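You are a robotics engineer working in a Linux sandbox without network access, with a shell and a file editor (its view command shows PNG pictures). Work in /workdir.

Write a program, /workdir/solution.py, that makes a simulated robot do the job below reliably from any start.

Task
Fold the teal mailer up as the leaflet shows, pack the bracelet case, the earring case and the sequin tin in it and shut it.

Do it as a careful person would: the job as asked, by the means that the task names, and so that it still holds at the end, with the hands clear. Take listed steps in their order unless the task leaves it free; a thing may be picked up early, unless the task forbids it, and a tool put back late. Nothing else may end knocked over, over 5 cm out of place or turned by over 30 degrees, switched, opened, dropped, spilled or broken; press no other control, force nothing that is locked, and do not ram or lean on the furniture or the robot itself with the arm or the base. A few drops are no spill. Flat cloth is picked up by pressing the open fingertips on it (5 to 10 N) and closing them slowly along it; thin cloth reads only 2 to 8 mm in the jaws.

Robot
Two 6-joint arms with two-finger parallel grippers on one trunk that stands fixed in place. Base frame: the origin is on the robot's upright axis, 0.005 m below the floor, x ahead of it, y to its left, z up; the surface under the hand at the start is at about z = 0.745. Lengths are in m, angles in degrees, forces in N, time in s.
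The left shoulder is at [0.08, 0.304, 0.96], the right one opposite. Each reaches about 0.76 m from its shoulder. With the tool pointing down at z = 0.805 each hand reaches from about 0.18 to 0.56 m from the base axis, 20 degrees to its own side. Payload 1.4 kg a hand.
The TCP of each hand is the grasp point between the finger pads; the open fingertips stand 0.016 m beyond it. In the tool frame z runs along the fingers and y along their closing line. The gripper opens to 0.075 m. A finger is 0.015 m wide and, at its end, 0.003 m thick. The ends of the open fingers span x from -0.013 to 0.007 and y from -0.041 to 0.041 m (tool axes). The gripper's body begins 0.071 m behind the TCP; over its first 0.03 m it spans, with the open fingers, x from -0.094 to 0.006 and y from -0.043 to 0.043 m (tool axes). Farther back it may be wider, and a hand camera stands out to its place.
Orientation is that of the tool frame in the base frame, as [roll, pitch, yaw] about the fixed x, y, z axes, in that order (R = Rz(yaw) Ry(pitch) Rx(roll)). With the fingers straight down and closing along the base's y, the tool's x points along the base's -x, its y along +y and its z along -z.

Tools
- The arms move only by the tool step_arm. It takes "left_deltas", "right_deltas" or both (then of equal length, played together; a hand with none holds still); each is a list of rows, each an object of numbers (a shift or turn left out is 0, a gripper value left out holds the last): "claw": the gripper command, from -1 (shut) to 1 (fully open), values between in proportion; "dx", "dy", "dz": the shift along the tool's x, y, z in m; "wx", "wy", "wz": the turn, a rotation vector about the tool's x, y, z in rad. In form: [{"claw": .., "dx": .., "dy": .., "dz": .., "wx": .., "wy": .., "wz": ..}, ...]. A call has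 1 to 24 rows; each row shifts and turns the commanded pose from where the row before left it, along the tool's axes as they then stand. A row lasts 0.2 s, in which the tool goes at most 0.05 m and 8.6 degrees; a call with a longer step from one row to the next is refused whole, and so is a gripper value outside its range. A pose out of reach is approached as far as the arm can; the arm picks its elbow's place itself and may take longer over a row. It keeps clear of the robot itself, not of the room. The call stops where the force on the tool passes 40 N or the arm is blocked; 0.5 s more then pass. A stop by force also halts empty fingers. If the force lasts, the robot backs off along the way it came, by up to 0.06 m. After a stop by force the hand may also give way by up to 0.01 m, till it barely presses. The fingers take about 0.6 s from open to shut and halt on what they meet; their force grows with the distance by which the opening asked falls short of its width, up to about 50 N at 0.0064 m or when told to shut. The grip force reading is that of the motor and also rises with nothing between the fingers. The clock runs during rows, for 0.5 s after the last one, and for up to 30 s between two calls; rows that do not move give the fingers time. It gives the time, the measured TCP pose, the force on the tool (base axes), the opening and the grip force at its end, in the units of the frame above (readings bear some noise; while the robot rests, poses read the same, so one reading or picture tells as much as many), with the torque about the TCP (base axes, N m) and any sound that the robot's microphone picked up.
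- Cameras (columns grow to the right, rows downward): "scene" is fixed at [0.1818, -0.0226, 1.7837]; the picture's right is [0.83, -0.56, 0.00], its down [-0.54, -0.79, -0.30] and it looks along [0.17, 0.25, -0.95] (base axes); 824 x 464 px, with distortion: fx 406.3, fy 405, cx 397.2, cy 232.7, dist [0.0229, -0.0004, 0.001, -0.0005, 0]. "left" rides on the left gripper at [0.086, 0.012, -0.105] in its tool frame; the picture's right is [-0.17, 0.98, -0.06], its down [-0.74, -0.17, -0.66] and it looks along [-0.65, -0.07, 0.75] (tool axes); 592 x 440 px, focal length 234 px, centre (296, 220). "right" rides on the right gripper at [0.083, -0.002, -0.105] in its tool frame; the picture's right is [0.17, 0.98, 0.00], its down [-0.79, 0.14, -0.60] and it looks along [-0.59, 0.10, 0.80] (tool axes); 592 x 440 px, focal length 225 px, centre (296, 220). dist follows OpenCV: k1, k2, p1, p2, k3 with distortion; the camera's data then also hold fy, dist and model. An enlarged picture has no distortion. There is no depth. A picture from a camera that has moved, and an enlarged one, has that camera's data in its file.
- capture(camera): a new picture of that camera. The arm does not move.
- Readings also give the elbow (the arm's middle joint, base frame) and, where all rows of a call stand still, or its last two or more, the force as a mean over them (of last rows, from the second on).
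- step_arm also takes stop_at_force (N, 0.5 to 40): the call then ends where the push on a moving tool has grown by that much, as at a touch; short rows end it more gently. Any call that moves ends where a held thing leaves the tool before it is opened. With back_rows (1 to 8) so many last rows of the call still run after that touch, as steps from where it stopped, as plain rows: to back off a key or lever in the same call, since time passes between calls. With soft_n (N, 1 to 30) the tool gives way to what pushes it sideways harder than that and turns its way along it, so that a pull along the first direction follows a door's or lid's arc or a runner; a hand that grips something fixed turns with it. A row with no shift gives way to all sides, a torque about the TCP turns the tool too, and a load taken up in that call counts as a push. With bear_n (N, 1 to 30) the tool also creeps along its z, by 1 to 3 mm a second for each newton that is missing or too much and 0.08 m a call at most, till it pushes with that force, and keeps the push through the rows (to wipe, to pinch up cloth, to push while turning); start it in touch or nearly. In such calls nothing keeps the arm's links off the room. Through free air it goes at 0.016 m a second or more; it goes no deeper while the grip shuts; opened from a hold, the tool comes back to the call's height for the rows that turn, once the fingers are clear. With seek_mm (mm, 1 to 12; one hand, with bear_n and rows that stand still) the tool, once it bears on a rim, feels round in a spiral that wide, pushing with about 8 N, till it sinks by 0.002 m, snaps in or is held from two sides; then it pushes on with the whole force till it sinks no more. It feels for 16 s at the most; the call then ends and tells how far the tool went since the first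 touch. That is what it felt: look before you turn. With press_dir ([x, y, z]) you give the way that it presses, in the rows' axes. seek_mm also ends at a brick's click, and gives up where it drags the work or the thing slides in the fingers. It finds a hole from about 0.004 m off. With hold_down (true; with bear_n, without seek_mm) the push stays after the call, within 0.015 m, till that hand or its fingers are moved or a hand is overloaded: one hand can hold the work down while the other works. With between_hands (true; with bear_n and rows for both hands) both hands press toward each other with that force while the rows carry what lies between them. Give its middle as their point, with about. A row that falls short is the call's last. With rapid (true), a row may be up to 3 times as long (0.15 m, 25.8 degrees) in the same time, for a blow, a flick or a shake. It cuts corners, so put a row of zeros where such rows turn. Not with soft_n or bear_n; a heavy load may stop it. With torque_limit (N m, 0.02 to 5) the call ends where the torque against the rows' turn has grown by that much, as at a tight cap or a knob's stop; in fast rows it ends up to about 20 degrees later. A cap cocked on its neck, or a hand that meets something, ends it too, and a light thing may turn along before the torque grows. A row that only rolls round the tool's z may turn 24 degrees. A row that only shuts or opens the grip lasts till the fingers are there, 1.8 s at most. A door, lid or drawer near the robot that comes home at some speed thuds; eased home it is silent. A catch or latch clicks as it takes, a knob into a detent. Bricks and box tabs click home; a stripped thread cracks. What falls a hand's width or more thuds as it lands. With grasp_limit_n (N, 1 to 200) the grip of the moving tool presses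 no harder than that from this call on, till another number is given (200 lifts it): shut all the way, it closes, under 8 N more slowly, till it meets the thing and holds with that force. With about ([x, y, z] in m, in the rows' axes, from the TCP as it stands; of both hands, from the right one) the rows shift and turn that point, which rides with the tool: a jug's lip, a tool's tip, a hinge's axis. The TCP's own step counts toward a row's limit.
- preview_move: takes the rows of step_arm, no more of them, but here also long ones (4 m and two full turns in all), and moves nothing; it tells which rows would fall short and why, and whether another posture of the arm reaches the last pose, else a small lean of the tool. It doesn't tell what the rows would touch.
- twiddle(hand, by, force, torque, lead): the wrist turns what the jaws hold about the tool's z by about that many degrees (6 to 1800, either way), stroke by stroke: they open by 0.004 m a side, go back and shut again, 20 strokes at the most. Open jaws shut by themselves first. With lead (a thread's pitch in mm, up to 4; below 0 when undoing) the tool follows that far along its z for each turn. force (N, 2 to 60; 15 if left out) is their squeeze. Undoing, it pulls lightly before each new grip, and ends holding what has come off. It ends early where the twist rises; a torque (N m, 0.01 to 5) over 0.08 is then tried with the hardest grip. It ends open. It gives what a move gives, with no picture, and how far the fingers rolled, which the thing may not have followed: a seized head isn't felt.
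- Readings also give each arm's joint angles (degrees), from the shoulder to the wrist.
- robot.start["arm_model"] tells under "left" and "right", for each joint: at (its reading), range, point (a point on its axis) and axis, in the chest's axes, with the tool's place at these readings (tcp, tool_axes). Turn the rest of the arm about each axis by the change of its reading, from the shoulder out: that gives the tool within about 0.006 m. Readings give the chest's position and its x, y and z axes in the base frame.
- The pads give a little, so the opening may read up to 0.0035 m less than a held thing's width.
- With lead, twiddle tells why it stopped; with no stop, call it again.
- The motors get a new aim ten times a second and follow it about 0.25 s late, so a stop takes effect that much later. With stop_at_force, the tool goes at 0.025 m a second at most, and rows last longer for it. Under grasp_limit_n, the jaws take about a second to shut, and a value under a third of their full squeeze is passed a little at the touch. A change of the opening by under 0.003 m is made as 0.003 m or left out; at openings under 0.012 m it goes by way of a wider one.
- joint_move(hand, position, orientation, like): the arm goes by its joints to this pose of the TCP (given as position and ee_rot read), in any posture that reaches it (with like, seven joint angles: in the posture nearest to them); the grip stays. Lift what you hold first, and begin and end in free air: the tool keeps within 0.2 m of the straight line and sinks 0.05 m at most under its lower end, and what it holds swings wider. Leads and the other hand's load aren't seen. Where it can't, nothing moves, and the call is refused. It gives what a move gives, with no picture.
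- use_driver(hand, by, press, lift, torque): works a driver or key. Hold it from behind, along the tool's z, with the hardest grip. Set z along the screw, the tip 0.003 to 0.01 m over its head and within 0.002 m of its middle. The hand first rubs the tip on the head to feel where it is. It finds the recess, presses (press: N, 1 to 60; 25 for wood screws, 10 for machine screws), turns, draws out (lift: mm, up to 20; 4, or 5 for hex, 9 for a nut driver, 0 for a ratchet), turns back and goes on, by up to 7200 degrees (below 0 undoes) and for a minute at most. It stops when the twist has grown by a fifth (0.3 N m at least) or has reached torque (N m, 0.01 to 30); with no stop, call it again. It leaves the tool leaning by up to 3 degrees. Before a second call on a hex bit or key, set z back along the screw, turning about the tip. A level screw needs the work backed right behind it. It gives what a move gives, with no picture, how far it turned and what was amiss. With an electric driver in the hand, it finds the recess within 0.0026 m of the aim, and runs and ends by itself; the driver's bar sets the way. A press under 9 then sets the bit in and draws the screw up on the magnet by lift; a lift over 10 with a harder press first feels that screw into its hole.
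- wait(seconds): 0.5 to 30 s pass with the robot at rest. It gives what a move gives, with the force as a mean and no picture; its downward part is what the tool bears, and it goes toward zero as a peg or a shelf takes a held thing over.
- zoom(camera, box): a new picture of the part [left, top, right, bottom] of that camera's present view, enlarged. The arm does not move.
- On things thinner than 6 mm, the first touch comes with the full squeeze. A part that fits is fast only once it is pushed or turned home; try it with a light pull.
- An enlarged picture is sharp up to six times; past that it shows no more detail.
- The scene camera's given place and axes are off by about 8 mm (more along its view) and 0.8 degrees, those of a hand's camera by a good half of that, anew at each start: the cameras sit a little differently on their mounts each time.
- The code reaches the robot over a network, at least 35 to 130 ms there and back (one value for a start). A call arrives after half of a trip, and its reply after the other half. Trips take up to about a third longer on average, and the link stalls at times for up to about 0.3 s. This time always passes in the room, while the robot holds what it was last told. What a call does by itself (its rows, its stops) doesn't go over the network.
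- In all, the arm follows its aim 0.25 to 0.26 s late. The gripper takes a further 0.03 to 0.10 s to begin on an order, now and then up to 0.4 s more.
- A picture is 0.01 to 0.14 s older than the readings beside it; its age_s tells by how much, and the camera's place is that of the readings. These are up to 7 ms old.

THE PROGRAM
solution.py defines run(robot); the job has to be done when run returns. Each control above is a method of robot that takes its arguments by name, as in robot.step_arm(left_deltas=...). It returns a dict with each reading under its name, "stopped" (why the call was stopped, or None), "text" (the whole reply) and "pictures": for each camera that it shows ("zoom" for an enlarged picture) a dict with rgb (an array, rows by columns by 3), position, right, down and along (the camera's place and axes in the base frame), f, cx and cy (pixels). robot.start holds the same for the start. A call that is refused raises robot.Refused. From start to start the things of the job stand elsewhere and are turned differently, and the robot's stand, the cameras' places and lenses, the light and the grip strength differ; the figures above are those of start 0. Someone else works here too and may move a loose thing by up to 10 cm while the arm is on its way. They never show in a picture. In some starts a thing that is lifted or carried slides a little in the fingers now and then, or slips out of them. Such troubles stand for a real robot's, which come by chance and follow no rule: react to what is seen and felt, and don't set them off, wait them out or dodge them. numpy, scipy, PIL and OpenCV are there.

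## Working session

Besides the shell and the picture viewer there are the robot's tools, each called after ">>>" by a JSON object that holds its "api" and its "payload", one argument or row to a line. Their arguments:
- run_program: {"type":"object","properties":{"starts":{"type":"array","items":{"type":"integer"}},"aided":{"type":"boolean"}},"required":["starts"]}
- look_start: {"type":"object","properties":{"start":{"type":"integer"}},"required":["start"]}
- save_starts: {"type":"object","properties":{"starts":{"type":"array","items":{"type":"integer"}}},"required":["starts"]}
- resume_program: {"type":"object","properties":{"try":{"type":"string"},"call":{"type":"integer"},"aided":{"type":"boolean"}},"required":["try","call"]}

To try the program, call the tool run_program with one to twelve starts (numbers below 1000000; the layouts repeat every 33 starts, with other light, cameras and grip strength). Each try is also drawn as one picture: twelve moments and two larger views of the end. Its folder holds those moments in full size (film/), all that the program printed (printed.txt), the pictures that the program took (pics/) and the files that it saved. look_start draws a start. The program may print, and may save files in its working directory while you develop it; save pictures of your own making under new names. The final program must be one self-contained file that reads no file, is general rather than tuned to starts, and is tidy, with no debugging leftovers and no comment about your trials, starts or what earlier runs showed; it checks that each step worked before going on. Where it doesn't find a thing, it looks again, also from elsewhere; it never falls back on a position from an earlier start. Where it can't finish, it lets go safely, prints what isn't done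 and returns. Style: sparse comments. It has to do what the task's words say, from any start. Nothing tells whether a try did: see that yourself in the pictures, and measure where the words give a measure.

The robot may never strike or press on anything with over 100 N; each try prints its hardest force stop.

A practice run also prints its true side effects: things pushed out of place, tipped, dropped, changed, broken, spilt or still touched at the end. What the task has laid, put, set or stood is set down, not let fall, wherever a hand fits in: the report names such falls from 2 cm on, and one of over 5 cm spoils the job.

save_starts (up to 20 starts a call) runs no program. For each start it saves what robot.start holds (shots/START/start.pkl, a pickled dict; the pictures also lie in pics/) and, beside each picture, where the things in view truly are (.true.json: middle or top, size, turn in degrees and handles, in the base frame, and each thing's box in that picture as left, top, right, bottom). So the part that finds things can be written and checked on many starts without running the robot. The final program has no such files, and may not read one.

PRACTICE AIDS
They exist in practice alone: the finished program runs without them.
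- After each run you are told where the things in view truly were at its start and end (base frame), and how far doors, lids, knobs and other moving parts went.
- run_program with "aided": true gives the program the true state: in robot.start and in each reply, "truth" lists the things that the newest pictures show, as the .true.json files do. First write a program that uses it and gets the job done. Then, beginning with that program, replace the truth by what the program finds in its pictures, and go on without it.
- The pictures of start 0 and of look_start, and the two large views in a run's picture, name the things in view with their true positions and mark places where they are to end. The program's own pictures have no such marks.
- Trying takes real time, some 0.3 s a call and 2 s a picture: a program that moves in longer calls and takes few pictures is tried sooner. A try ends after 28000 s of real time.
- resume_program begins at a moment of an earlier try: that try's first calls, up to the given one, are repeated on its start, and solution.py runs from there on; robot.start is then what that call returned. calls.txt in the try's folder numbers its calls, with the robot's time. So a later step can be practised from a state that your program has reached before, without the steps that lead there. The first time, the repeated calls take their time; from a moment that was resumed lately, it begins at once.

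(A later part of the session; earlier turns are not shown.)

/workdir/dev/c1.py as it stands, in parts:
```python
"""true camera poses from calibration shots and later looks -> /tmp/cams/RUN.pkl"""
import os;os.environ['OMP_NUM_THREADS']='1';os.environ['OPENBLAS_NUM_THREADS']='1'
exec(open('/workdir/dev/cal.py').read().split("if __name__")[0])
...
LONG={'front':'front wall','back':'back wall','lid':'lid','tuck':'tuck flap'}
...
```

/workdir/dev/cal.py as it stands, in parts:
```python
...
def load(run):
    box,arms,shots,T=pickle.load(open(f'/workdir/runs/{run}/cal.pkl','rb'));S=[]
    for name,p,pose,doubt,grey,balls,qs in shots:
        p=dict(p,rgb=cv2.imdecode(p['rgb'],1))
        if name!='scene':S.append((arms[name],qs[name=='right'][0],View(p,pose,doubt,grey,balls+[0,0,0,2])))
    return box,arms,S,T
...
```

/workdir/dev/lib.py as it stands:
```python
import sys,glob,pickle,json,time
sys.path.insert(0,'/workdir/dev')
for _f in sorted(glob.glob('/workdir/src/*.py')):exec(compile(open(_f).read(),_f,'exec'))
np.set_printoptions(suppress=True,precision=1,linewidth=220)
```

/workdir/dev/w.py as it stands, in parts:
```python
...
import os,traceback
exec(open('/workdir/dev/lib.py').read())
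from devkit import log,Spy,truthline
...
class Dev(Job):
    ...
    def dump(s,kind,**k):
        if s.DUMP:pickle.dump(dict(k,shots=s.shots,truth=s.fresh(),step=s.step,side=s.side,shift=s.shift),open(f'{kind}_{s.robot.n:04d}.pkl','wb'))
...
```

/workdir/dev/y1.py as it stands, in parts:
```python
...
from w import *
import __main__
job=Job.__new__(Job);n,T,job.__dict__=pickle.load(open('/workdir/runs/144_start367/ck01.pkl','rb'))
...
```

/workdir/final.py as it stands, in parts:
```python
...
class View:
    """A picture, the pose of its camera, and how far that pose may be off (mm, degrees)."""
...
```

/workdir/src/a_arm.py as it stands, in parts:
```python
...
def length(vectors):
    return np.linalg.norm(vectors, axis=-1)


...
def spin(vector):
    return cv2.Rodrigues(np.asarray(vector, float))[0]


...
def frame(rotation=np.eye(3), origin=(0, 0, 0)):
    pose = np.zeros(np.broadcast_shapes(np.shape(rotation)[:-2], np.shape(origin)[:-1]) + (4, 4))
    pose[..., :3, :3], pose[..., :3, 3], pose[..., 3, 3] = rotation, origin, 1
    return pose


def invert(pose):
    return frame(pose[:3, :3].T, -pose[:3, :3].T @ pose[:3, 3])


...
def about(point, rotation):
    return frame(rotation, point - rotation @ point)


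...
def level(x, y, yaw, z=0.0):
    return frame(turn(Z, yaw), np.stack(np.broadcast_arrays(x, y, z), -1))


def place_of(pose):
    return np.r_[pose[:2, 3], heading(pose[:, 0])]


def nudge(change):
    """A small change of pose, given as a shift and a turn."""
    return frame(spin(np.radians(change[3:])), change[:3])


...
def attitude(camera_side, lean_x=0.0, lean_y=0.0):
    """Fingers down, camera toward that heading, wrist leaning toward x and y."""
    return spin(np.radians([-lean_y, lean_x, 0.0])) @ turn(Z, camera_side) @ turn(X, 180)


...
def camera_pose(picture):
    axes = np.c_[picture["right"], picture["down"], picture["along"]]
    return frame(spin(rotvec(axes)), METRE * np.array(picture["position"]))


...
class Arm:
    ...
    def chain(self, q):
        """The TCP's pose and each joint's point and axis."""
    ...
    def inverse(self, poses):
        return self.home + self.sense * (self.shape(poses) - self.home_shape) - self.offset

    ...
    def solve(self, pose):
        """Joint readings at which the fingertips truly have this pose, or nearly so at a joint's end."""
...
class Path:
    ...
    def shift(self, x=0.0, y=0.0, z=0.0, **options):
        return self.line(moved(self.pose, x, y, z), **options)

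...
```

```bash
cd /workdir && cat > dev/c2.py <<'E'
import os;os.environ['OMP_NUM_THREADS']='1';os.environ['OPENBLAS_NUM_THREADS']='1'
exec(open('/workdir/dev/lib.py').read())
R={f.split('/')[-1][:-4]:pickle.load(open(f,'rb')) for f in sorted(glob.glob('/tmp/cams/*.pkl'))}
def arms(D):
    A={}
    for n,d in D['raw'].items():a=Arm.__new__(Arm);a.__dict__=dict(d);A[n]=a
    return A
def rv(Rm):return np.degrees(Rotation.from_matrix(Rm).as_rotvec())
# own: 6 offsets, 6 eye, 3 base shift, 3 tool shift, 3 tool turn, 3 base turn
def cam(a,own,q,eye0):
    a.offset=own[:6]
    T=frame(origin=own[12:15])@about(a.points[0],spin(np.radians(own[21:24])))@a.tip(q)@invert(TIP)@nudge(own[15:21])@TIP
    return T,eye0@nudge(own[6:12])
base=np.r_[[3]*6,[3]*3,[.3]*3,[1e-3]*12]
def prior(**k):
    p=base.copy()
    for n,v in k.items():p[{'bs':slice(12,15),'ts':slice(15,18),'tt':slice(18,21),'bt':slice(21,24),'off':slice(0,6)}[n]]=v
    return p
if __name__=='__main__':
  M={'cur':prior(),'bs':prior(bs=20),'ts':prior(ts=20),'tt':prior(tt=3),'bs+ts':prior(bs=20,ts=20)}
  for run,D in R.items():
    if not D['later'] and '361' not in run:continue
    for n,a in arms(D).items():
        S=[(q,D['B']@c) for m,q,c in D['cal'] if m==n]+[(q,c) for m,q,c,*_ in D['later'] if m==n]
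        Q=np.array([s[0] for s in S]);C=np.array([s[1] for s in S]);eye0=a.eye;o=f'{run[4:]} {n[0]} {len(S)}'
        for name,p in M.items():
            def f(x):
                T,eye=cam(a,x,Q,eye0);E=np.linalg.inv(T)@C@invert(eye)
                return np.r_[np.c_[E[:,:3,3]/1,rv(E[:,:3,:3])/.3].ravel(),x/p]
            r=least_squares(f,0*p,x_scale=p,loss='soft_l1');E=r.fun[:-len(p)].reshape(-1,6)
            o+=f' |{name} {r.cost:.0f}'
            if name=='cur':o+=f' {r.x[:6]}'
            if name=='bs+ts':o+=f' {r.x[:6]} {r.x[12:18].round()}'
        print(o.replace('  ',' '),flush=True)
E
time python3 dev/c2.py
```

```text
start103 l 48 |cur 384 [ 0.1 0.1 -2.6 4.2 -0.4 0.5] |bs 168 |ts 383 |tt 384 |bs+ts 166 [ 0.3 -1.2 1.5 1.6 -0.5 0.7] [14. 4. -1. 6. -1. -7.]
start103 r 24 |cur 90 [ 1.1 -1.1 1.2 -2.5 1.9 2. ] |bs 70 |ts 87 |tt 90 |bs+ts 67 [ 0.2 -0.3 0.2 -2.2 1.8 1.3] [-9. 2. 3. 4. -2. -9.]
start33 l 57 |cur 154 [ 0.9 -1.  0.5 -0.4 1.2 -2.4] |bs 132 |ts 152 |tt 153 |bs+ts 131 [ 0.4 -1.1 1.2 -0.9 1.3 -2.9] [ 2. -3. 1. 3. -5. -2.]
start33 r 23 |cur 113 [ 1.2 -1.8 2.8 -3.9 0.9 -2. ] |bs 43 |ts 113 |tt 113 |bs+ts 43 [-0.1 0.2 -0.2 -3.  0.7 -3. ] [-14.  1.  4.  1. -0.  0.]
start35 l 52 |cur 537 [-0.4 1.6 -5.6 8.3 0.2 -1.9] |bs 182 |ts 532 |tt 536 |bs+ts 181 [ 0.4 -0.9 0.3 5.1 0.2 -1.1] [21. 1. -4. 4. 1. 1.]
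start35 r 23 |cur 63 [-0.5 0.1 -1.1 1.8 0.3 0.6] |bs 59 |ts 62 |tt 61 |bs+ts 58 [-0.3 0. -0.2 1.1 0.3 0.7] [ 3. -0. 3. 2. 2. 3.]
start36 l 37 |cur 120 [-1. -0.5 -0.2 0.6 -1.3 2. ] |bs 90 |ts 120 |tt 120 |bs+ts 90 [-0.4 -0.8 0.8 -0.2 -1.3 2.5] [ 4. 4. 1. 0. -1. -4.]
start36 r 31 |cur 139 [ 1.6 -1.4 2. -3.3 2.7 0.5] |bs 86 |ts 137 |tt 137 |bs+ts 84 [ 0.8 0.2 -0. -3.  2.5 -0.3] [-11.  0.  5. -4.  5.  1.]
start38 l 41 |cur 319 [-1.2 0.9 -3.3 5.3 -0.7 0.9] |bs 128 |ts 316 |tt 318 |bs+ts 126 [-0.1 -0.7 1.1 2.8 -0.8 1.8] [17. 4. -0. -5. 3. 1.]
start38 r 30 |cur 72 [-0. -1.4 1.8 -1.9 -0.2 0.5] |bs 65 |ts 71 |tt 72 |bs+ts 63 [-0.1 -0.8 1.3 -2. -0.2 0.5] [-3. -1. 4. -3. -0. 7.]
start39 l 49 |cur 303 [-1.7 0.4 -2.3 3.8 -2.9 -0.7] |bs 154 |ts 302 |tt 302 |bs+ts 152 [-0.5 -0.5 0.3 2.1 -2.8 0.3] [10. 6. -1. 3. -2. -8.]
start39 r 33 |cur 179 [-1.5 1.4 -2.4 4.4 -0.7 0.1] |bs 66 |ts 178 |tt 179 |bs+ts 65 [-0.4 -0.5 0.6 3.4 -0.7 0.9] [15. -0. -1. -1. 2. 1.]
start40 l 47 |cur 127 [-0.1 -0.8 0.1 0.1 -0.1 -1.4] |bs 119 |ts 126 |tt 125 |bs+ts 118 [-0. -1.  0.8 -0.5 -0.1 -1.3] [ 2. 1. 0. 0. -1. -5.]
start40 r 33 |cur 179 [ 0.2 1. -1.5 2.5 2.8 -3.3] |bs 128 |ts 177 |tt 178 |bs+ts 125 [ 1.  0.2 0.4 1.6 2.9 -2.6] [10. -1. 3. 1. -8. -4.]
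start41 l 38 |cur 315 [ 0.2 1. -3.6 5.5 1.1 1.8] |bs 104 |ts 310 |tt 314 |bs+ts 101 [ 0.4 -1.3 1.2 3.1 1.1 2.1] [18. 2. -3. 0. 2. 11.]
start41 r 27 |cur 76 [-0.8 -0.3 0.1 0.4 -1.4 -1.9] |bs 68 |ts 75 |tt 75 |bs+ts 67 [-0.4 0.2 -0.2 0.1 -1.3 -1.6] [ 1. -4. 3. 4. 3. 1.]
start43 l 59 |cur 210 [-0.5 -0.5 0.1 -0.3 -1. -0.3] |bs 189 |ts 207 |tt 209 |bs+ts 186 [ 0.1 -0.5 -0.1 -0.1 -1.  0.1] [ 0.  4. -1. 10.  2. -13.]
start43 r 30 |cur 78 [ 1. -0.3 -0.6 -0.  3.2 -0.6] |bs 55 |ts 76 |tt 78 |bs+ts 53 [ 0.3 -0.9 0.3 -0.1 3.1 -1.3] [-2. 7. -1. -3. 4. 5.]
start54 l 56 |cur 177 [ 0.1 -1.8 2.4 -3.1 0.2 1.1] |bs 135 |ts 175 |tt 174 |bs+ts 133 [ 0.3 -1.1 1.3 -2.7 0.2 1.2] [-4. 3. 3. 2. -6. -5.]
start54 r 32 |cur 148 [-1.  0.4 -0.7 1.6 -1.2 -2.5] |bs 106 |ts 147 |tt 147 |bs+ts 106 [-0.4 -0.5 1.2 0.7 -1.2 -2. ] [ 8. -0. 2. 0. -1. 3.]
start61 l 48 |cur 150 [-0. -1.2 0.8 -0.8 0. -0.7] |bs 144 |ts 148 |tt 150 |bs+ts 142 [-0.2 -1.  1.2 -1.2 -0. -0.9] [ 1. -1. 2. 7. -2. -0.]
start61 r 32 |cur 267 [-2.4 2.4 -3.3 6.7 -0.2 1.7] |bs 98 |ts 266 |tt 266 |bs+ts 96 [-0.1 0.7 0.6 4.5 -0.1 3.3] [23. -5. 3. 4. 4. 2.]
start63 l 58 |cur 433 [ 0.8 -1.8 4.7 -7.5 2. -0.4] |bs 142 |ts 429 |tt 432 |bs+ts 142 [ 0.5 -0.6 0.6 -4.7 2.1 -0.8] [-15. -3.  4.  1.  0. -3.]
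start63 r 27 |cur 191 [-2.1 2. -3.1 6.3 -0.4 -2.1] |bs 89 |ts 190 |tt 190 |bs+ts 87 [-0.3 0.3 0.1 4.7 -0.1 -0.7] [19. -3. 2. 2. 5. -0.]
start34 l 52 |cur 192 [-0.6 -0.6 -0.3 0.8 -1.1 -1.9] |bs 160 |ts 186 |tt 192 |bs+ts 155 [-0.1 -0.7 1.1 -0.4 -1.1 -1.4] [ 4. 2. 3. 10. 6. -8.]
start34 r 28 |cur 107 [ 0.4 -1.8 2.1 -3. -0.3 1.9] |bs 58 |ts 106 |tt 105 |bs+ts 58 [-0.6 -0.6 0.2 -2.4 -0.5 1.1] [-10.  2.  2.  1. -0.  0.]
start42 l 50 |cur 317 [ 0.1 0.4 -2.5 4.4 1.7 -1.2] |bs 132 |ts 314 |tt 316 |bs+ts 131 [ 0.8 -0.9 0.9 2.5 1.6 -0.4] [15. 1. -2. -1. 0. 6.]
start42 r 32 |cur 196 [-0.2 2.2 -3.6 4.7 2. -2.4] |bs 81 |ts 194 |tt 195 |bs+ts 78 [ 0.5 0.1 0.3 3.2 2.1 -1.9] [15. 3. 2. 5. -1. -9.]
start43 l 58 |cur 181 [-0.5 -0.5 0.1 -0.3 -1. -0.4] |bs 161 |ts 178 |tt 179 |bs+ts 157 [ 0. -0.4 -0.2 -0.1 -1.  0.1] [ -1.  3. -0. 10.  2. -12.]
start43 r 28 |cur 78 [ 1. -0.5 -0.2 -0.2 3.2 -0.5] |bs 62 |ts 76 |tt 77 |bs+ts 60 [ 0.5 -0.7 0.3 -0.3 3.1 -1.1] [-2. 6. 1. -4. 4. 5.]
start44 l 56 |cur 353 [ 0.4 -1.5 3.7 -6.2 -0.9 -5.5] |bs 126 |ts 345 |tt 350 |bs+ts 124 [-0.5 -0.7 0.4 -3.9 -0.9 -6.4] [-14. -5.  1.  3. -1. -8.]
start44 r 25 |cur 86 [ 0.1 -0.8 0.8 -1.1 -0.1 -2.1] |bs 78 |ts 85 |tt 86 |bs+ts 76 [-0.2 0. -0.1 -1.1 -0.2 -2.3] [-4. -1. 3. 4. 3. -4.]
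start45 l 44 |cur 159 [-1.6 -0.1 -0.6 1.3 -3. -0.6] |bs 117 |ts 158 |tt 158 |bs+ts 116 [-0.9 -0.5 0.8 0.3 -3.1 0.2] [ 6. 4. 1. -4. 1. 4.]
start45 r 30 |cur 87 [-0.  0.1 -0.7 0.6 -0.1 -3.6] |bs 84 |ts 86 |tt 87 |bs+ts 83 [ 0. -0.1 -0.2 0.4 -0. -3.6] [ 1. 1. 1. -6. 2. -1.]
start46 l 53 |cur 394 [-0.1 0.8 -3.7 5.5 1.5 1.2] |bs 137 |ts 392 |tt 394 |bs+ts 134 [ 0.4 -1.5 1.3 2.9 1.3 1.7] [18. -0. -3. 4. -6. -6.]
start46 r 31 |cur 92 [ 0.5 -1.3 1.3 -1.8 0.9 -0.9] |bs 79 |ts 90 |tt 91 |bs+ts 77 [ 0.3 -0.4 0.3 -1.8 0.9 -1.2] [-4. -0. 3. -4. 4. -2.]
start47 l 53 |cur 164 [-0.3 -0.7 -0.1 0.3 -0.  3. ] |bs 123 |ts 162 |tt 164 |bs+ts 121 [-0. -1.  1. -0.4 -0.1 3.2] [ 3. 3. -0. 2. -3. -7.]
start47 r 25 |cur 61 [ 0.5 0.1 -1.  1.3 2.3 -0.3] |bs 55 |ts 60 |tt 60 |bs+ts 54 [ 0.5 -0.6 -0.3 1.3 2.3 -0.3] [ 2. 2. -4. -1. 3. 3.]
start48 l 39 |cur 146 [-0.2 -0.4 -0.5 1.2 -0.1 -0.8] |bs 118 |ts 146 |tt 146 |bs+ts 118 [ 0.2 -0.7 0.9 0.2 -0. -0.4] [ 5. 2. 2. -2. -2. 2.]
start48 r 32 |cur 83 [-1.2 -0.1 -0.  0.9 -2.  1.1] |bs 66 |ts 82 |tt 81 |bs+ts 65 [-0.6 -0.2 0.3 0.7 -1.8 1.5] [ 4. -4. 1. 3. 3. -2.]
start49 l 47 |cur 460 [-0.8 0.9 -4.6 7.1 0. -0.8] |bs 160 |ts 458 |tt 460 |bs+ts 157 [ 0.1 -0.7 1.2 3.2 -0.1 0. ] [19. 2. 1. 4. -3. -8.]
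start49 r 31 |cur 203 [-0.4 -2.  3.3 -4.3 -2.3 -0.4] |bs 107 |ts 201 |tt 202 |bs+ts 105 [-1.1 0.  0.5 -3.7 -2.5 -0.9] [-13. -2.  5. -4.  1.  9.]
start57 l 57 |cur 150 [ 0.9 -0.3 -0.4 0.6 2.1 -0.3] |bs 128 |ts 150 |tt 149 |bs+ts 128 [ 0.9 -0.7 0.5 0.1 2.1 -0.3] [ 4. -0. 0. -1. -1. 2.]
start57 r 31 |cur 88 [ 0.2 0.1 -1.  1.2 1.1 -1.9] |bs 65 |ts 87 |tt 86 |bs+ts 65 [ 0.3 -0.5 0.3 0.7 1.1 -1.9] [ 4. 2. 1. -1. 0. -2.]
start61 l 57 |cur 182 [ 0. -1.1 0.8 -0.7 0.1 -0.8] |bs 170 |ts 180 |tt 181 |bs+ts 168 [ 0. -1.2 1.5 -1.3 0.1 -0.9] [ 2. -0. 1. 6. -2. -1.]
start61 r 34 |cur 281 [-2.5 2.1 -2.8 6.4 -0.3 1.6] |bs 123 |ts 280 |tt 281 |bs+ts 121 [-0.4 0.6 0.2 5.1 -0.3 3.2] [21. -5. 1. 4. 5. 2.]
start63 l 52 |cur 378 [ 0.7 -2.2 4.6 -6.9 2. -0.6] |bs 113 |ts 374 |tt 377 |bs+ts 113 [ 0.7 -0.6 0.7 -4.7 2.1 -0.6] [-15. -2.  4.  2.  1. -3.]
start63 r 27 |cur 241 [-1.8 1.8 -3.  6.3 0. -1.7] |bs 119 |ts 241 |tt 241 |bs+ts 119 [ 0. -0.4 0.9 4.6 0.1 -0.3] [20. -3. 1. 2. 3. 1.]
start220 l 17 |cur 38 [ 0.3 -1.3 1.4 -2.1 0.1 -1.6] |bs 29 |ts 37 |tt 38 |bs+ts 27 [-0.1 -0.9 0.6 -1.7 0.1 -1.8] [-4. -2. 1. -3. 4. -2.]
start220 r 19 |cur 49 [-0.3 -0.7 0.5 0. -0.1 1.2] |bs 48 |ts 44 |tt 48 |bs+ts 44 [-0.1 -0.9 0.6 0.1 -0.1 1.4] [ 2. -1. -1. -11. -3.  5.]
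start361 l 6 |cur 38 [-1.1 5.8 -7.3 8.3 2.9 -0.8] |bs 11 |ts 38 |tt 36 |bs+ts 10 [0.2 0.2 1.2 5.5 2.8 0.7] [28. -8. 1. -1. 3. 2.]
start361 r 5 |cur 11 [ 1.5 -2.3 2.6 -3.9 1.6 -0.2] |bs 5 |ts 10 |tt 10 |bs+ts 4 [ 0.2 -1.3 0.9 -3.3 1.3 -1.4] [-11.  3.  1. -3.  2.  0.]
real	0m38.259s
user	0m38.221s
sys	0m0.028s
```

```bash
cd /workdir && cat > dev/c3.py <<'E'
exec(open('/workdir/dev/c2.py').read().split("if __name__")[0])
rows=[]
for run,D in R.items():
    if len(D['later'])<30:continue
    for n,a in arms(D).items():
        S=[(q,D['B']@c) for m,q,c in D['cal'] if m==n]+[(q,c) for m,q,c,*_ in D['later'] if m==n]
        Q=np.array([s[0] for s in S]);C=np.array([s[1] for s in S]);eye0=a.eye;p=prior(bs=20)
        def f(x):
            T,eye=cam(a,x,Q,eye0);E=np.linalg.inv(T)@C@invert(eye)
            return np.r_[np.c_[E[:,:3,3]/1,rv(E[:,:3,:3])/.3].ravel(),x/p]
        x=least_squares(f,0*p,x_scale=p,loss='soft_l1').x;a.offset=np.zeros(6);rows.append((a,x))
pickle.dump([x for a,x in rows],open('/tmp/c3.pkl','wb'))
for n in SIGN:
    X_=np.array([x for a,x in rows if a.name==n]);print(n,'mean',X_[:,:15].mean(0),'std',X_[:,:15].std(0))
    K=np.linalg.lstsq(np.c_[X_[:,:6],np.ones(len(X_))],X_[:,12:15],rcond=None)[0];print(K.T,'res',(np.c_[X_[:,:6],np.ones(len(X_))]@K-X_[:,12:15]).std(0))
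    for nm,ref in {'home':lambda a:a.home,'work':lambda a:a.inverse(frame(attitude(180),(400,100,760))),'own':lambda a:a.inverse(frame(attitude(180),(400,a.points[0][1],800)))}.items():
        E=np.array([x[12:15]+(a.chain(ref(a)+x[:6])[0]-a.chain(ref(a))[0])[:3,3] for a,x in rows if a.name==n]);print('  ',nm,E.mean(0),E.std(0))
    a=[a for a,x in rows if a.name==n][0];print('J home\n',np.array([(a.chain(a.home+e)[0]-a.tool)[:3,3] for e in np.eye(6)]).T)
    print(np.array([a.tool[:3,3] for a,x in rows if a.name==n]).std(0))
E
python3 dev/c3.py
```

```text
left mean [ 0.1 -0.8  0.8  0.1 -0.  -0.1 -1.6 -0.1 -4.1  0.1  0.1  0.1  4.9  1.3  0.3] std [ 0.4  0.3  0.4  2.5  1.4  1.9  2.5  2.8  6.5  0.3  0.2  0.2 10.3  2.5  2.1]
[[ 0.8  1.5  5.2  4.  -0.2  0.1  1.2]
 [ 5.4  1.   0.5  0.1 -2.6  0.7  1. ]
 [-0.2  6.1  3.8 -0.5  0.2 -0.   2.4]] res [0.3 0.3 0.6]
   home [1.  4.  1.4] [1.7 4.7 1.2]
   work [1.6 2.  3.5] [0.9 5.1 0.8]
   own [1.1 0.6 2.8] [0.6 0.4 0.8]
J home
 [[ 0.1  0.6 -3.9 -4.2 -0.1 -0. ]
 [-3.2  0.  -0.2 -0.2  2.9 -0.8]
 [ 0.  -2.8 -3.6  0.8  0.1  0. ]]
[ 27.5 100.5  22.5]
right mean [-0.  -0.2  0.3  0.5  0.5 -0.5  1.7 -0.3  0.4  0.   0.  -0.   3.1 -0.2  2. ] std [ 0.5  0.4  0.4  2.6  1.5  1.8  2.6  2.4  4.8  0.3  0.3  0.2 11.   3.   2. ]
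[[ 4.8  1.6  4.6  3.9 -1.4  0.1  0.9]
 [-6.4 -2.5 -0.3 -0.1  2.8 -0.5 -2.3]
 [ 0.2  4.4  2.5 -0.6 -0.1 -0.1  2.3]] res [0.7 1.  0.8]
   home [ 1.1 -3.6  2.3] [2.4 7.6 1. ]
   work [ 2.9 -3.2  0.8] [4.3 7.8 8.4]
   own [-0.4 -2.1  2.8] [1.4 1.5 0.9]
J home
 [[ 1.2 -0.1 -4.6 -4.1 -0.6  0. ]
 [ 4.4  0.   1.   0.9 -2.8  0.8]
 [ 0.  -4.2 -3.6  0.8  0.2 -0. ]]
[ 35.  154.8  25.4]
```

```bash
cd /workdir && cat > dev/c4.py <<'E'
exec(open('/workdir/dev/c2.py').read().split("if __name__")[0])
XS=pickle.load(open('/tmp/c3.pkl','rb'));AS=[a for D in R.values() if len(D['later'])>=30 for a in arms(D).values()]
for n in SIGN:
    def g(p):
        E=np.array([x[12:15]+(a.chain(q+x[:6])[0]-a.chain(q)[0])[:3,3] for a,x in zip(AS,XS) if a.name==n for q in [a.inverse(frame(attitude(180+p[3]),p[:3]))]]);return (E-E.mean(0)).ravel()
    r=least_squares(g,[400,300 if n=='left' else -300,800,0]);print(n,r.x,r.fun.reshape(-1,3).std(0))
def calib(D,off,bs,anchor,eye=3):
    A=arms(D);p=np.r_[25,25,12,3,np.r_[off,[eye]*3,[.3]*3,[bs]*3].tolist()*2];eyes={n:a.eye for n,a in A.items()}
    ref={n:a.inverse(frame(attitude(180),(anchor[0],a.points[0][1]*anchor[1]/304,anchor[2]))) for n,a in A.items()} if anchor else None
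    S={n:(np.array([q for m,q,c in D['cal'] if m==n][-5:]),np.array([c for m,q,c in D['cal'] if m==n][-5:])) for n in A}
    def setup(x):
        box=D['box0']@level(*x[:2],x[3],x[2])
        for (n,a),own in zip(A.items(),x[4:].reshape(2,-1)):
            a.offset=own[:6];a.eye=eyes[n]@nudge(own[6:12]);a.sh=own[12:15]+((a.chain(ref[n])[0]-a.chain(ref[n]+own[:6])[0])[:3,3] if anchor else 0)
        return box
    def f(x):
        box=setup(x);o=[]
        for n,a in A.items():
            E=np.linalg.inv(frame(origin=a.sh)@a.tip(S[n][0]))@box@S[n][1]@invert(a.eye);o.append(np.c_[E[:,:3,3]/.7,rv(E[:,:3,:3])/.2].ravel())
        return np.r_[np.concatenate(o),x/p]
    box=setup(least_squares(f,0*p,x_scale=p,loss='soft_l1').x);shift=box@invert(D['B']);out=[]
    for n,q,c,step,B2,_ in D['later']:
        a=A[n];E=invert(shift@B2)@frame(origin=a.sh)@a.tip(q)@a.eye@invert(c)@B2
        tip=frame(origin=a.sh)@a.tip(q);dz=(tip-shift@c@invert(a.eye))[2,3]
        out.append([length(E[:2,3]),abs(dz),length(rv(E[:3,:3])[:2]),abs(rv(E[:3,:3])[2])])
    return np.array(out),place_of(invert(D['B'])@box),(box-D['B'])[2,3],A
M={'old':([.85]*4+[2.3]*2,1e-3,None),'free':([.5,.7,.7,2.6,1.6,1.9],12,None),
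 'anch0':([.5,.7,.7,2.6,1.6,1.9],1e-3,(400,304,800)),'anch2':([.5,.7,.7,2.6,1.6,1.9],2,(400,304,800)),'anch0s':([.6]*3+[2.3]*3,1e-3,(400,304,800)),'anch2s':([.6]*3+[2.3]*3,2,(400,304,800))}
for name,m in M.items():
    res={run:calib(D,*m) for run,D in R.items()};E=np.vstack([r[0] for r in res.values() if len(r[0])])
    print(name,'xy,z,tilt,yaw median',np.median(E,0).round(2),'90%',np.percentile(E,90,axis=0).round(2),'99%',np.percentile(E,99,axis=0).round(2),'box rms',np.sqrt(np.mean([r[1]**2 for r in res.values()],0)),'dz %.1f+-%.1f'%(np.mean([r[2] for r in res.values()]),np.std([r[2] for r in res.values()])),'361',res['144_start361'][1],flush=True)
E
time python3 dev/c4.py
```

```text
left [414.4 299.7 868.6   5.3] [0.5 0.4 0.8]
right [ 428.1 -302.9  836.5  -18.1] [1.2 1.4 0.9]
old xy,z,tilt,yaw median [2.1 1.2 0.4 0.3] 90% [4.3 3.1 0.8 0.7] 99% [7.4 5.2 1.4 1.1] box rms [9.5 9.3 1.7] dz 0.8+-1.9 361 [-17.5 -21.4   3.8]
free xy,z,tilt,yaw median [2.1 1.2 0.4 0.3] 90% [4.1 3.1 0.9 0.7] 99% [7.1 5.3 1.5 1.1] box rms [4.1 5.5 0.3] dz 2.5+-2.4 361 [ 1.1 -8.7  0.2]
anch0 xy,z,tilt,yaw median [2.1 1.1 0.4 0.3] 90% [4.5 3.2 0.9 0.7] 99% [8.1 6.  1.5 1. ] box rms [1.  1.  0.2] dz -2.0+-1.2 361 [-1.3  0.8 -0.3]
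anch2 xy,z,tilt,yaw median [2.1 1.2 0.4 0.3] 90% [4.1 3.  0.9 0.7] 99% [7.1 5.3 1.5 1.1] box rms [1.3 0.9 0.2] dz -2.5+-1.1 361 [-1.4  0.5 -0.2]
anch0s xy,z,tilt,yaw median [2.1 1.1 0.4 0.3] 90% [4.6 3.1 0.9 0.7] 99% [8.1 6.  1.5 1. ] box rms [1.1 1.  0.1] dz -2.0+-1.2 361 [-1.4  0.6 -0.3]
anch2s xy,z,tilt,yaw median [2.1 1.1 0.4 0.3] 90% [4.1 3.  0.9 0.7] 99% [7.2 5.1 1.5 1.1] box rms [1.4 0.8 0.2] dz -2.6+-1.1 361 [-1.4  0.4 -0.2]
real	1m35.642s
user	1m35.549s
sys	0m0.034s
```

```bash
cd /workdir && cat > dev/c5.py <<'E'
src=open('/workdir/dev/c4.py').read();exec(src.split("XS=")[0]);exec("def calib"+src.split("def calib")[1].split("M={")[0])
exec("LONG"+open('/workdir/dev/c1.py').read().split("\nLONG",1)[1].split("os.makedirs")[0])
D0=R['144_start361'];z0=D0['B'][2,3]
for f in sorted(glob.glob('/workdir/runs/14[4-9]_start361/look_*.pkl')):
    D=pickle.load(open(f,'rb'));T=D['truth']
    if 'teal mailer' not in T:continue
    t=T['teal mailer'];B2=level(*np.array(t['centre'][:2])*1e3,t['yaw'],z0)
    A=D['prior'][1]|{n:T['teal mailer '+LONG[n]]['now'] for n in HINGES if 'now' in T.get('teal mailer '+LONG[n],{})}
    for name,p,pose,doubt,grey,balls,qs in D['shots']:
        v=View(dict(p,rgb=cv2.imdecode(p['rgb'],1)),pose,(4,1) if name!='scene' else (.1,.01),grey,balls+[0,0,0,2])
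        F=Fit([v],D['shift']@B2,A,np.r_[15,15,3,np.full(len(HINGES),.5)])
        print(f[14:],name,F.matched,'%.2f'%F.share,place_of(invert(D['shift']@B2)@F.box),qs[0][0],t['centre'],t['yaw'],t.get('tilt'))
        if name!='scene':
            c=B2@invert(F.box)@F.cameras[0];D0['later'].append((name,qs[name=='right'][0],c,D['step'],B2,0));E=invert(camera_pose(p))@c;print('   vs read',(c-camera_pose(p))[:3,3],rv(E[:3,:3]),' vs believed',(D['shift']@c-pose)[:3,3])
for m in (([.85]*4+[2.3]*2,1e-3,None),([.6]*3+[2.3]*3,2,(400,304,800))):
    r=calib(D0,*m);print(r[0],r[1],[(a.offset,a.sh) for a in r[3].values()])
print(D0['raw']['left']['home'],D0['raw']['left']['tool'])
E
python3 dev/c5.py
```

```text
149_start361/look_0036.pkl left 360 0.93 [ 7.8 19.8 -0.2] [ 37.   52.3  27.9  77.1  98.9 -52.5] [0.448, 0.029, 0.732] -88.0 0
   vs read [-4.1  8.  -6.3] [ 5.3 -5.4 -3.3]  vs believed [-22.2   6.3  -2.4]
149_start361/look_0036.pkl scene 218 0.90 [1.3 2.5 1.6] [ 37.   52.3  27.9  77.1  98.9 -52.5] [0.448, 0.029, 0.732] -88.0 0
149_start361/look_0042.pkl left 350 0.93 [ 7.2 21.7 -0.1] [ 36.4  55.3  24.9  78.1  98.8 -53.5] [0.448, 0.029, 0.732] -88.0 0
   vs read [-6.2  6.9 -6.5] [ 5.2 -5.6 -3.3]  vs believed [-24.1   5.4  -2.4]
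149_start361/look_0042.pkl scene 224 0.89 [1.4 2.7 1.7] [ 36.4  55.3  24.9  78.1  98.8 -53.5] [0.448, 0.029, 0.732] -88.0 0
149_start361/look_0045.pkl left 348 0.93 [ 7.2 21.7 -0.2] [ 36.4  55.3  24.9  78.1  98.8 -53.5] [0.448, 0.029, 0.732] -88.0 0
   vs read [-6.2  6.9 -6.4] [ 5.2 -5.6 -3.3]  vs believed [-24.2   5.4  -2.4]
149_start361/look_0045.pkl scene 480 0.95 [1.1 3.1 0.6] [-45.7  25.8  70.9  76.3  87.   -1.2] [0.448, 0.029, 0.732] -88.0 0
[[26.9  2.4  0.8  0. ]
 [28.7  2.3  0.8  0. ]
 [28.7  2.3  0.8  0. ]] [-17.5 -21.4   3.8] [(array([-2.9,  0.7,  0.2,  6.1,  2.8,  1.1]), array([ 0., -0.,  0.])), (array([ 4.3, -0.8, -0.2, -2.7,  1.4, -1. ]), array([-0.,  0., -0.]))]
[[25.9  3.5  0.8  0.1]
 [27.8  3.5  0.8  0.1]
 [27.8  3.5  0.8  0.1]] [-1.4  0.4 -0.2] [(array([ 0.4, -0. ,  0.3,  6.7,  2.8,  0.5]), array([29.1, -5. , -6.4])), (array([-0. , -0.8,  0.3, -3.1,  1.3, -1.4]), array([-12.8,   4.4,  -1.3]))]
[34.4 21.4 86.9 71.1 89.6 34.2] [[ -1.    0.    0.  320.6]
 [  0.    1.   -0.   90. ]
 [ -0.   -0.   -1.  944.9]
 [  0.    0.    0.    1. ]]
```

```bash
cd /workdir && cat > dev/c6.py <<'E'
exec(open('/workdir/dev/c5.py').read().split("for m in ((")[0].replace('print(','(lambda *a:0)('))
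def tipj(a,q,off,sh,lam,w,at=0):
    now,points,axes=a.chain(q+at*off);lever=points[...,5:,:]-points
    droop=a.sag*(axes[...,0]*lever[...,1]-axes[...,1]*lever[...,0])
    J=np.concatenate([np.cross(axes,now[...,None,:3,3]-points),w*axes],-1)
    dq=np.linalg.solve(J@J.swapaxes(-1,-2)+lam**2*np.eye(6),(J[...,:3]@sh)[...,None])[...,0]
    return a.chain(q+off+droop+np.degrees(dq))[0]@TIP
cases=[('144_start361','left'),('124_start35','left'),('124_start63','left'),('129_start63','left'),('129_start49','left'),('129_start44','left'),('129_start46','left'),('124_start61','right'),('124_start41','left'),('124_start38','left')]
def run1(lam,w,at=0,show=False):
    o=[]
    for run,n in cases:
        D=R[run];a=arms(D)[n];S=[(q,D['B']@c) for m,q,c in D['cal'] if m==n]+[(q,c) for m,q,c,*_ in D['later'] if m==n]
        Q=np.array([s[0] for s in S]);C=np.array([s[1] for s in S]);p=np.r_[[3]*9,[.3]*3,[20]*3]
        def f(x):
            if lam is None:a.offset=x[:6];T=frame(origin=x[12:])@a.tip(Q)
            else:T=tipj(a,Q,x[:6],x[12:],lam,w,at)
            E=np.linalg.inv(T)@C@invert(a.eye@nudge(x[6:12]));return np.r_[np.c_[E[:,:3,3],rv(E[:,:3,:3])/.3].ravel(),x/p]
        r=least_squares(f,0*p,x_scale=p,loss='soft_l1');o.append(r.cost)
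        if show:
            E=length(r.fun[:-len(p)].reshape(-1,6)[:,:3]);i=np.argsort(Q[:,2])[:4];print('  ',run,r.x[:6],r.x[12:],'elbows',Q[i,2],E[i],'max %.1f'%E.max())
    print(lam,w,at,np.int32(o),int(sum(o)),flush=True)
if __name__=='__main__':
    run1(None,0,show=True)
    for w in (0,100,300,1000):
        for lam in (10,25,50,80):run1(lam,w)
E
time python3 dev/c6.py
```

```text
   144_start361 [ 1.   0.6 -6.7 13.3  2.8  1.2] [ 20.4   1.9 -37. ] elbows [24.9 24.9 27.9 82. ] [2.8 2.8 0.7 3.7] max 8.5
   124_start35 [ 0.4 -0.9  0.3  5.1  0.2 -1.1] [21.3  1.3 -3.8] elbows [40.6 41.9 47.5 49.6] [13.7 12.2 10.7  2.9] max 13.7
   124_start63 [ 0.5 -0.6  0.6 -4.6  2.1 -0.8] [-15.2  -3.2   4. ] elbows [61.1 62.4 68.6 74.5] [3.5 3.7 1.8 2.2] max 3.7
   129_start63 [ 0.7 -0.6  0.7 -4.7  2.1 -0.6] [-15.2  -2.2   3.9] elbows [57.8 61.7 70.5 89.9] [2.8 3.6 1.2 1.7] max 3.6
   129_start49 [ 0.1 -0.7  1.2  3.2 -0.1  0.2] [19.5  2.5  1.2] elbows [36.6 47.9 54.5 57.1] [6.6 1.  3.1 1.3] max 6.6
   129_start44 [-0.5 -0.7  0.4 -3.9 -0.9 -6.3] [-14.3  -4.6   1.4] elbows [62.2 62.6 64.5 67.8] [0.9 3.3 1.  1.2] max 4.7
   129_start46 [ 0.4 -1.5  1.3  3.   1.3  1.8] [17.8 -0.1 -2.9] elbows [68.2 71.5 73.  73.1] [3.8 1.4 4.4 1.8] max 4.4
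   124_start61 [-0.1  0.7  0.6  4.6 -0.1  3.4] [23.2 -5.4  3.4] elbows [37.2 48.1 48.4 48.7] [6.1 1.9 2.1 1.8] max 6.1
   124_start41 [ 0.4 -1.3  1.2  3.1  1.1  2.1] [17.9  2.  -3.1] elbows [70.2 74.2 81.6 89.5] [2.9 1.2 2.6 4.4] max 9.6
   124_start38 [-0.1 -0.7  1.1  2.8 -0.8  1.7] [16.9  3.9 -0.1] elbows [52.7 59.2 60.7 70.2] [3.  2.5 1.3 2.9] max 4.8
None 0 0 [ 54 182 142 113 159 126 137  97 104 127] 1244
10 0 0 [ 63 392 329 288 297 256 255 235 203 239] 2560
25 0 0 [ 63 391 329 288 297 257 254 234 202 239] 2557
50 0 0 [ 63 388 330 287 296 257 251 234 201 238] 2549
80 0 0 [ 63 384 332 287 295 258 246 233 200 237] 2540
10 100 0 [ 53 178 144 116 158 127 141 104 105 131] 1262
25 100 0 [ 52 211 161 130 163 130 141 125 102 140] 1358
50 100 0 [ 51 245 198 162 174 149 150 158 109 156] 1557
80 100 0 [ 52 268 237 198 187 176 160 173 127 170] 1752
10 300 0 [ 54 164 141 114 157 128 142 102 107 129] 1244
25 300 0 [ 55 167 146 116 157 128 140 103 105 129] 1249
50 300 0 [ 54 178 160 125 161 131 138 110 102 132] 1295
80 300 0 [ 53 200 184 143 173 141 142 127 105 141] 1413
10 1000 0 [ 50 163 141 114 157 128 142 102 107 129] 1238
25 1000 0 [ 54 159 144 115 157 128 141 102 106 128] 1237
50 1000 0 [ 53 160 155 120 164 132 140 108 105 128] 1269
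80 1000 0 [ 52 183 176 135 187 143 147 125 110 138] 1401
real	0m21.047s
user	0m20.615s
sys	0m0.359s
```

```bash
cd /workdir && cat > dev/c7.py <<'E'
exec(open('/workdir/dev/c6.py').read().split("if __name__=='__main__':\n    run1")[0])
for run,n in [('144_start361','left'),('124_start35','left'),('129_start49','left'),('124_start61','right'),('129_start61','right'),('124_start63','right'),('124_start33','right'),('129_start49','right'),('124_start36','right')]:
    D=R[run];a=arms(D)[n];S=[(q,D['B']@c) for m,q,c in D['cal'] if m==n]+[(q,c) for m,q,c,*_ in D['later'] if m==n]
    Q=np.array([s[0] for s in S]);C=np.array([s[1] for s in S]);p=np.r_[[.6]*3,[3]*6,[.3]*3,[20]*3];ok=Q[:,2]>55
    def f(x):
        a.offset=x[:6];T=frame(origin=x[12:])@a.tip(Q[ok])
        E=np.linalg.inv(T)@C[ok]@invert(a.eye@nudge(x[6:12]));return np.r_[np.c_[E[:,:3,3],rv(E[:,:3,:3])/.3].ravel(),x/p]
    x=least_squares(f,0*p,x_scale=p,loss='soft_l1').x;a.offset=x[:6];Tm=frame(origin=x[12:])@a.tip(Q);Tt=C@invert(a.eye@nudge(x[6:12]));a.offset=np.zeros(6)
    print(run,n,x[:6],x[12:])
    for i in np.argsort(Q[:,2])[:4]:
        if Q[i,2]<56:print('   q',Q[i],'true dq',a.inverse(Tt[i])-Q[i],'model dq',a.inverse(Tm[i])-Q[i],'dp',(Tt[i]-Tm[i])[:3,3])
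E
time python3 dev/c7.py
```

```text
144_start361 left [0.1 0.3 0.5 6.3 2.8 0.4] [27.1 -7.6 -2.6]
   q [ 36.4  55.3  24.9  78.1  98.8 -53.5] true dq [-0.   2.9 -2.3  7.3  2.   0.3] model dq [ -1.    4.3 -42.4   6.4   2.5  -0.7] dp [-25.7   4.8  -3. ]
   q [ 36.4  55.3  24.9  78.1  98.8 -53.5] true dq [-0.   3.  -2.4  7.4  2.   0.4] model dq [ -1.    4.3 -42.4   6.4   2.5  -0.7] dp [-25.8   4.8  -3. ]
   q [ 37.   52.3  27.9  77.1  98.9 -52.5] true dq [-0.2  3.6 -3.6  7.9  1.9  0.1] model dq [ -1.1   5.8 -43.7   7.8   2.5  -0.7] dp [-23.6   5.7  -3.1]
124_start35 left [ 0.5 -1.2  0.7  4.8  0.2 -1. ] [22.9  1.6 -4.6]
   q [  8.   63.9  40.6  70.6  89.7 -49.7] true dq [ 0.6  4.9 -7.9  8.5  0.4 -1.1] model dq [ -0.   10.2 -44.2  13.8   0.2  -1.5] dp [-14.7  -2.4  -2.6]
   q [  7.5  65.5  41.9  70.6  87.4 -50.1] true dq [ 0.3  4.8 -8.1  8.6  0.2 -1.1] model dq [  0.   10.7 -44.   14.6   0.2  -1.5] dp [-13.6  -0.8  -1.8]
   q [ -8.5  64.   47.5  63.8  49.2 -10.3] true dq [ 0.6  5.3 -9.   9.1  0.3 -0.8] model dq [  0.7  12.9 -24.8  16.8   0.2  -0.7] dp [-11.8  -0.4  -2.4]
   q [ 34.1  39.7  49.6  71.5 100.8 -51.3] true dq [-1.3  4.8 -7.2  7.3 -0.2 -2.2] model dq [-1.2  6.  -9.5  8.2 -0.2 -2.7] dp [-2.8  2.2 -1. ]
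129_start49 left [ 0.1 -0.7  1.3  3.1 -0.1  0.2] [19.9  2.4  1.2]
   q [ 42.5  60.7  36.6  57.2 111.4  29.9] true dq [-1.2  5.3 -8.7  7.8 -0.6 -1.2] model dq [ -1.5   8.2 -29.4  10.6  -0.7  -1.5] dp [-6.4  1.8 -2.2]
   q [38.  57.7 47.9 73.6 90.3  0.2] true dq [-1.5  5.  -8.7  7.7  0.1 -1.2] model dq [ -1.5   6.3 -11.2   9.2  -0.   -1.4] dp [-0.4  1.2 -0.5]
   q [-13.9  61.2  54.5  61.2  49.1 -14. ] true dq [  0.3   6.  -10.5   8.8  -0.2   0.3] model dq [  0.4   7.2 -13.3  10.2  -0.1   0.5] dp [-3.4 -0.1 -1.1]
124_start61 right [-0.2  0.3  0.7  4.9 -0.2  3.3] [23.4 -4.2  1.5]
   q [ 54.1  60.5  37.2  56.8  69.1 -29.8] true dq [ -1.7   7.5 -12.3  12.2  -0.4   1.7] model dq [ -2.5   9.2 -28.3  13.9  -0.9   1. ] dp [-6.7  0.9 -0.1]
   q [58.3 57.5 48.1 73.6 89.7 -0.2] true dq [-2.3  4.  -5.2  7.1  0.6  1.3] model dq [-2.7  4.9 -7.   8.7  0.1  0.8] dp [-1.   1.7 -1.7]
   q [ 58.1  55.9  48.4  61.6 104.5  59.2] true dq [-2.5  3.7 -4.   6.  -0.4  0.7] model dq [-2.7  4.6 -6.3  7.8 -0.5  0.8] dp [-1.1 -0.2 -2.9]
   q [ 59.1  56.6  48.7  61.1 104.1  60.1] true dq [-2.6  4.4 -5.4  7.1 -0.2  0.8] model dq [-2.7  4.4 -5.9  7.6 -0.5  0.8] dp [ 0.2 -0.2 -2.5]
129_start61 right [-0.5  0.2  0.3  5.5 -0.4  3.2] [21.8 -3.9 -2.2]
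   q [ 54.   60.8  36.8  56.5  68.7 -29.8] true dq [ -1.8   8.9 -14.7  13.6  -0.5   1.5] model dq [ -2.6   9.  -17.9  13.6  -1.1   1. ] dp [-6.   1.6 -1.6]
   q [ 60.7  58.6  44.6  60.5 102.3  48.4] true dq [-2.7  4.  -4.5  6.7 -0.6  1.5] model dq [-2.8  4.2 -5.6  7.6 -0.8  0.8] dp [ 0.2 -0.4 -2.8]
   q [ 60.5  57.5  47.2  58.8 102.9  48.3] true dq [-2.8  3.9 -4.6  6.9 -0.6  1.5] model dq [-2.8  4.  -5.1  7.3 -0.8  0.8] dp [ 0.5 -0.1 -1.4]
   q [58.5 57.9 47.6 74.  89.9 -0.2] true dq [-2.5  4.1 -5.4  7.2  0.6  1.2] model dq [-2.8  4.5 -6.2  8.3 -0.1  0.8] dp [ 0.7  1.9 -1.3]
124_start63 right [-0.3 -0.2  0.4  5.1 -0.2 -0.8] [19.7 -0.8 -1.4]
   q [ 61.8  62.   34.4  58.2  69.  -30. ] true dq [ -1.7   6.5 -10.8  11.   -0.1  -2.2] model dq [ -2.2   7.4 -25.5  12.1  -0.8  -2.7] dp [-3.9 -0.1 -1.5]
   q [ 71.1  61.1  36.9  51.9 111.3  28.8] true dq [-2.4  2.2 -1.3  4.5 -0.9 -2.5] model dq [-2.4  3.7 -5.3  7.  -1.  -2.7] dp [-0.4 -1.6 -3.8]
   q [61.8 58.8 42.8 67.3 88.9 75.5] true dq [-2.2  3.4 -4.2  6.6  0.1 -2.3] model dq [-2.3  5.1 -8.1  9.1 -0.4 -2.7] dp [-0.3 -1.2 -2.5]
   q [ 71.2  59.   44.2  62.1  91.3 -75.4] true dq [-2.2  2.7 -2.4  5.6  0.2 -2.1] model dq [-2.4  3.3 -4.5  7.3 -0.5 -2.8] dp [-0.1 -0.7 -3.6]
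124_start33 right [-0.1  0.1 -0.3 -2.7  0.7 -3. ] [-14.6   1.9   2.1]
   q [53.2 62.9 35.  70.5 88.8 75.5] true dq [ 1.4 -3.2  7.  -6.2  1.3 -1.6] model dq [ 1.4 -2.9  6.3 -5.6  1.  -1.6] dp [ 0.7 -0.3 -0.9]
   q [ 62.4  61.6  38.5  64.   91.2 -75.4] true dq [ 1.3 -1.3  3.6 -4.4  1.2 -1.7] model dq [ 1.5 -1.4  3.4 -4.1  1.2 -1.5] dp [ 1.3 -0.3 -1.3]
   q [57.5 61.5 40.6 77.  89.9 -0.2] true dq [ 1.6 -2.4  5.5 -5.6  1.2 -1.4] model dq [ 1.5 -1.9  4.4 -4.6  0.8 -1.4] dp [ 0.   0.  -1.1]
   q [52.7 60.5 42.2 61.9 97.5 26.8] true dq [ 1.1 -2.1  5.  -5.   0.9 -1.9] model dq [ 1.4 -2.1  4.8 -4.6  1.1 -1.6] dp [ 2.1 -0.8 -1.3]
129_start49 right [-1.1 -0.2  0.5 -3.5 -2.5 -1. ] [-13.1  -1.1   3.8]
   q [ 75.8  72.5  33.9  70.6 124.4 -11.9] true dq [ 0.1 -1.4  3.8 -3.5 -2.4  1.1] model dq [ 0.2 -1.5  3.7 -3.8 -2.4  0.6] dp [-0.4 -2.  -1.6]
   q [25.6 64.8 34.3 80.4 89.7 -0.2] true dq [ 0.2 -3.8  8.4 -7.  -2.4 -0.5] model dq [-0.6 -5.5 11.2 -8.2 -2.4 -0.5] dp [ 0.3  8.  -1.3]
   q [ 74.8  71.7  37.2  65.5 127.  -11.9] true dq [ 0.3 -1.   3.5 -3.7 -2.1  1.1] model dq [ 0.2 -1.4  3.4 -3.6 -2.3  0.6] dp [-1.5 -0.4 -3.3]
   q [ 21.   58.3  42.4  54.8  68.7 -30.2] true dq [-0.3 -3.7  7.6 -6.3 -2.2 -0.7] model dq [-0.8 -4.4  9.  -7.1 -2.3 -0.6] dp [-0.3  4.5  0.2]
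124_start36 right [ 0.6 -0.1  0.4 -3.   2.4 -0.5] [-10.6   2.4   4.4]
   q [ 57.3  64.2  33.4  66.9  91.1 -75.4] true dq [ 1.8 -2.4  5.6 -5.2  3.2  1.1] model dq [ 1.7 -1.2  2.9 -3.7  2.8  0.6] dp [-0.7 -2.2 -1. ]
   q [52.6 63.9 35.9 79.3 89.7  0. ] true dq [ 2.  -3.1  6.8 -6.   2.9  1.2] model dq [ 1.7 -1.6  3.6 -4.   2.5  0.6] dp [-2.4 -0.3 -1.3]
   q [49.2 59.6 43.3 67.8 98.5 45.5] true dq [ 2.  -1.8  4.2 -4.6  2.9  0.7] model dq [ 1.7 -1.3  3.  -3.5  2.6  0.6] dp [-1.8  1.9 -1.3]
   q [48.9 59.  44.4 67.4 98.7 45.3] true dq [ 1.8 -1.6  4.1 -4.4  2.9  0.7] model dq [ 1.7 -1.3  3.  -3.5  2.6  0.6] dp [-0.7  0.2 -2.1]
real	0m2.329s
user	0m2.044s
sys	0m0.262s
```

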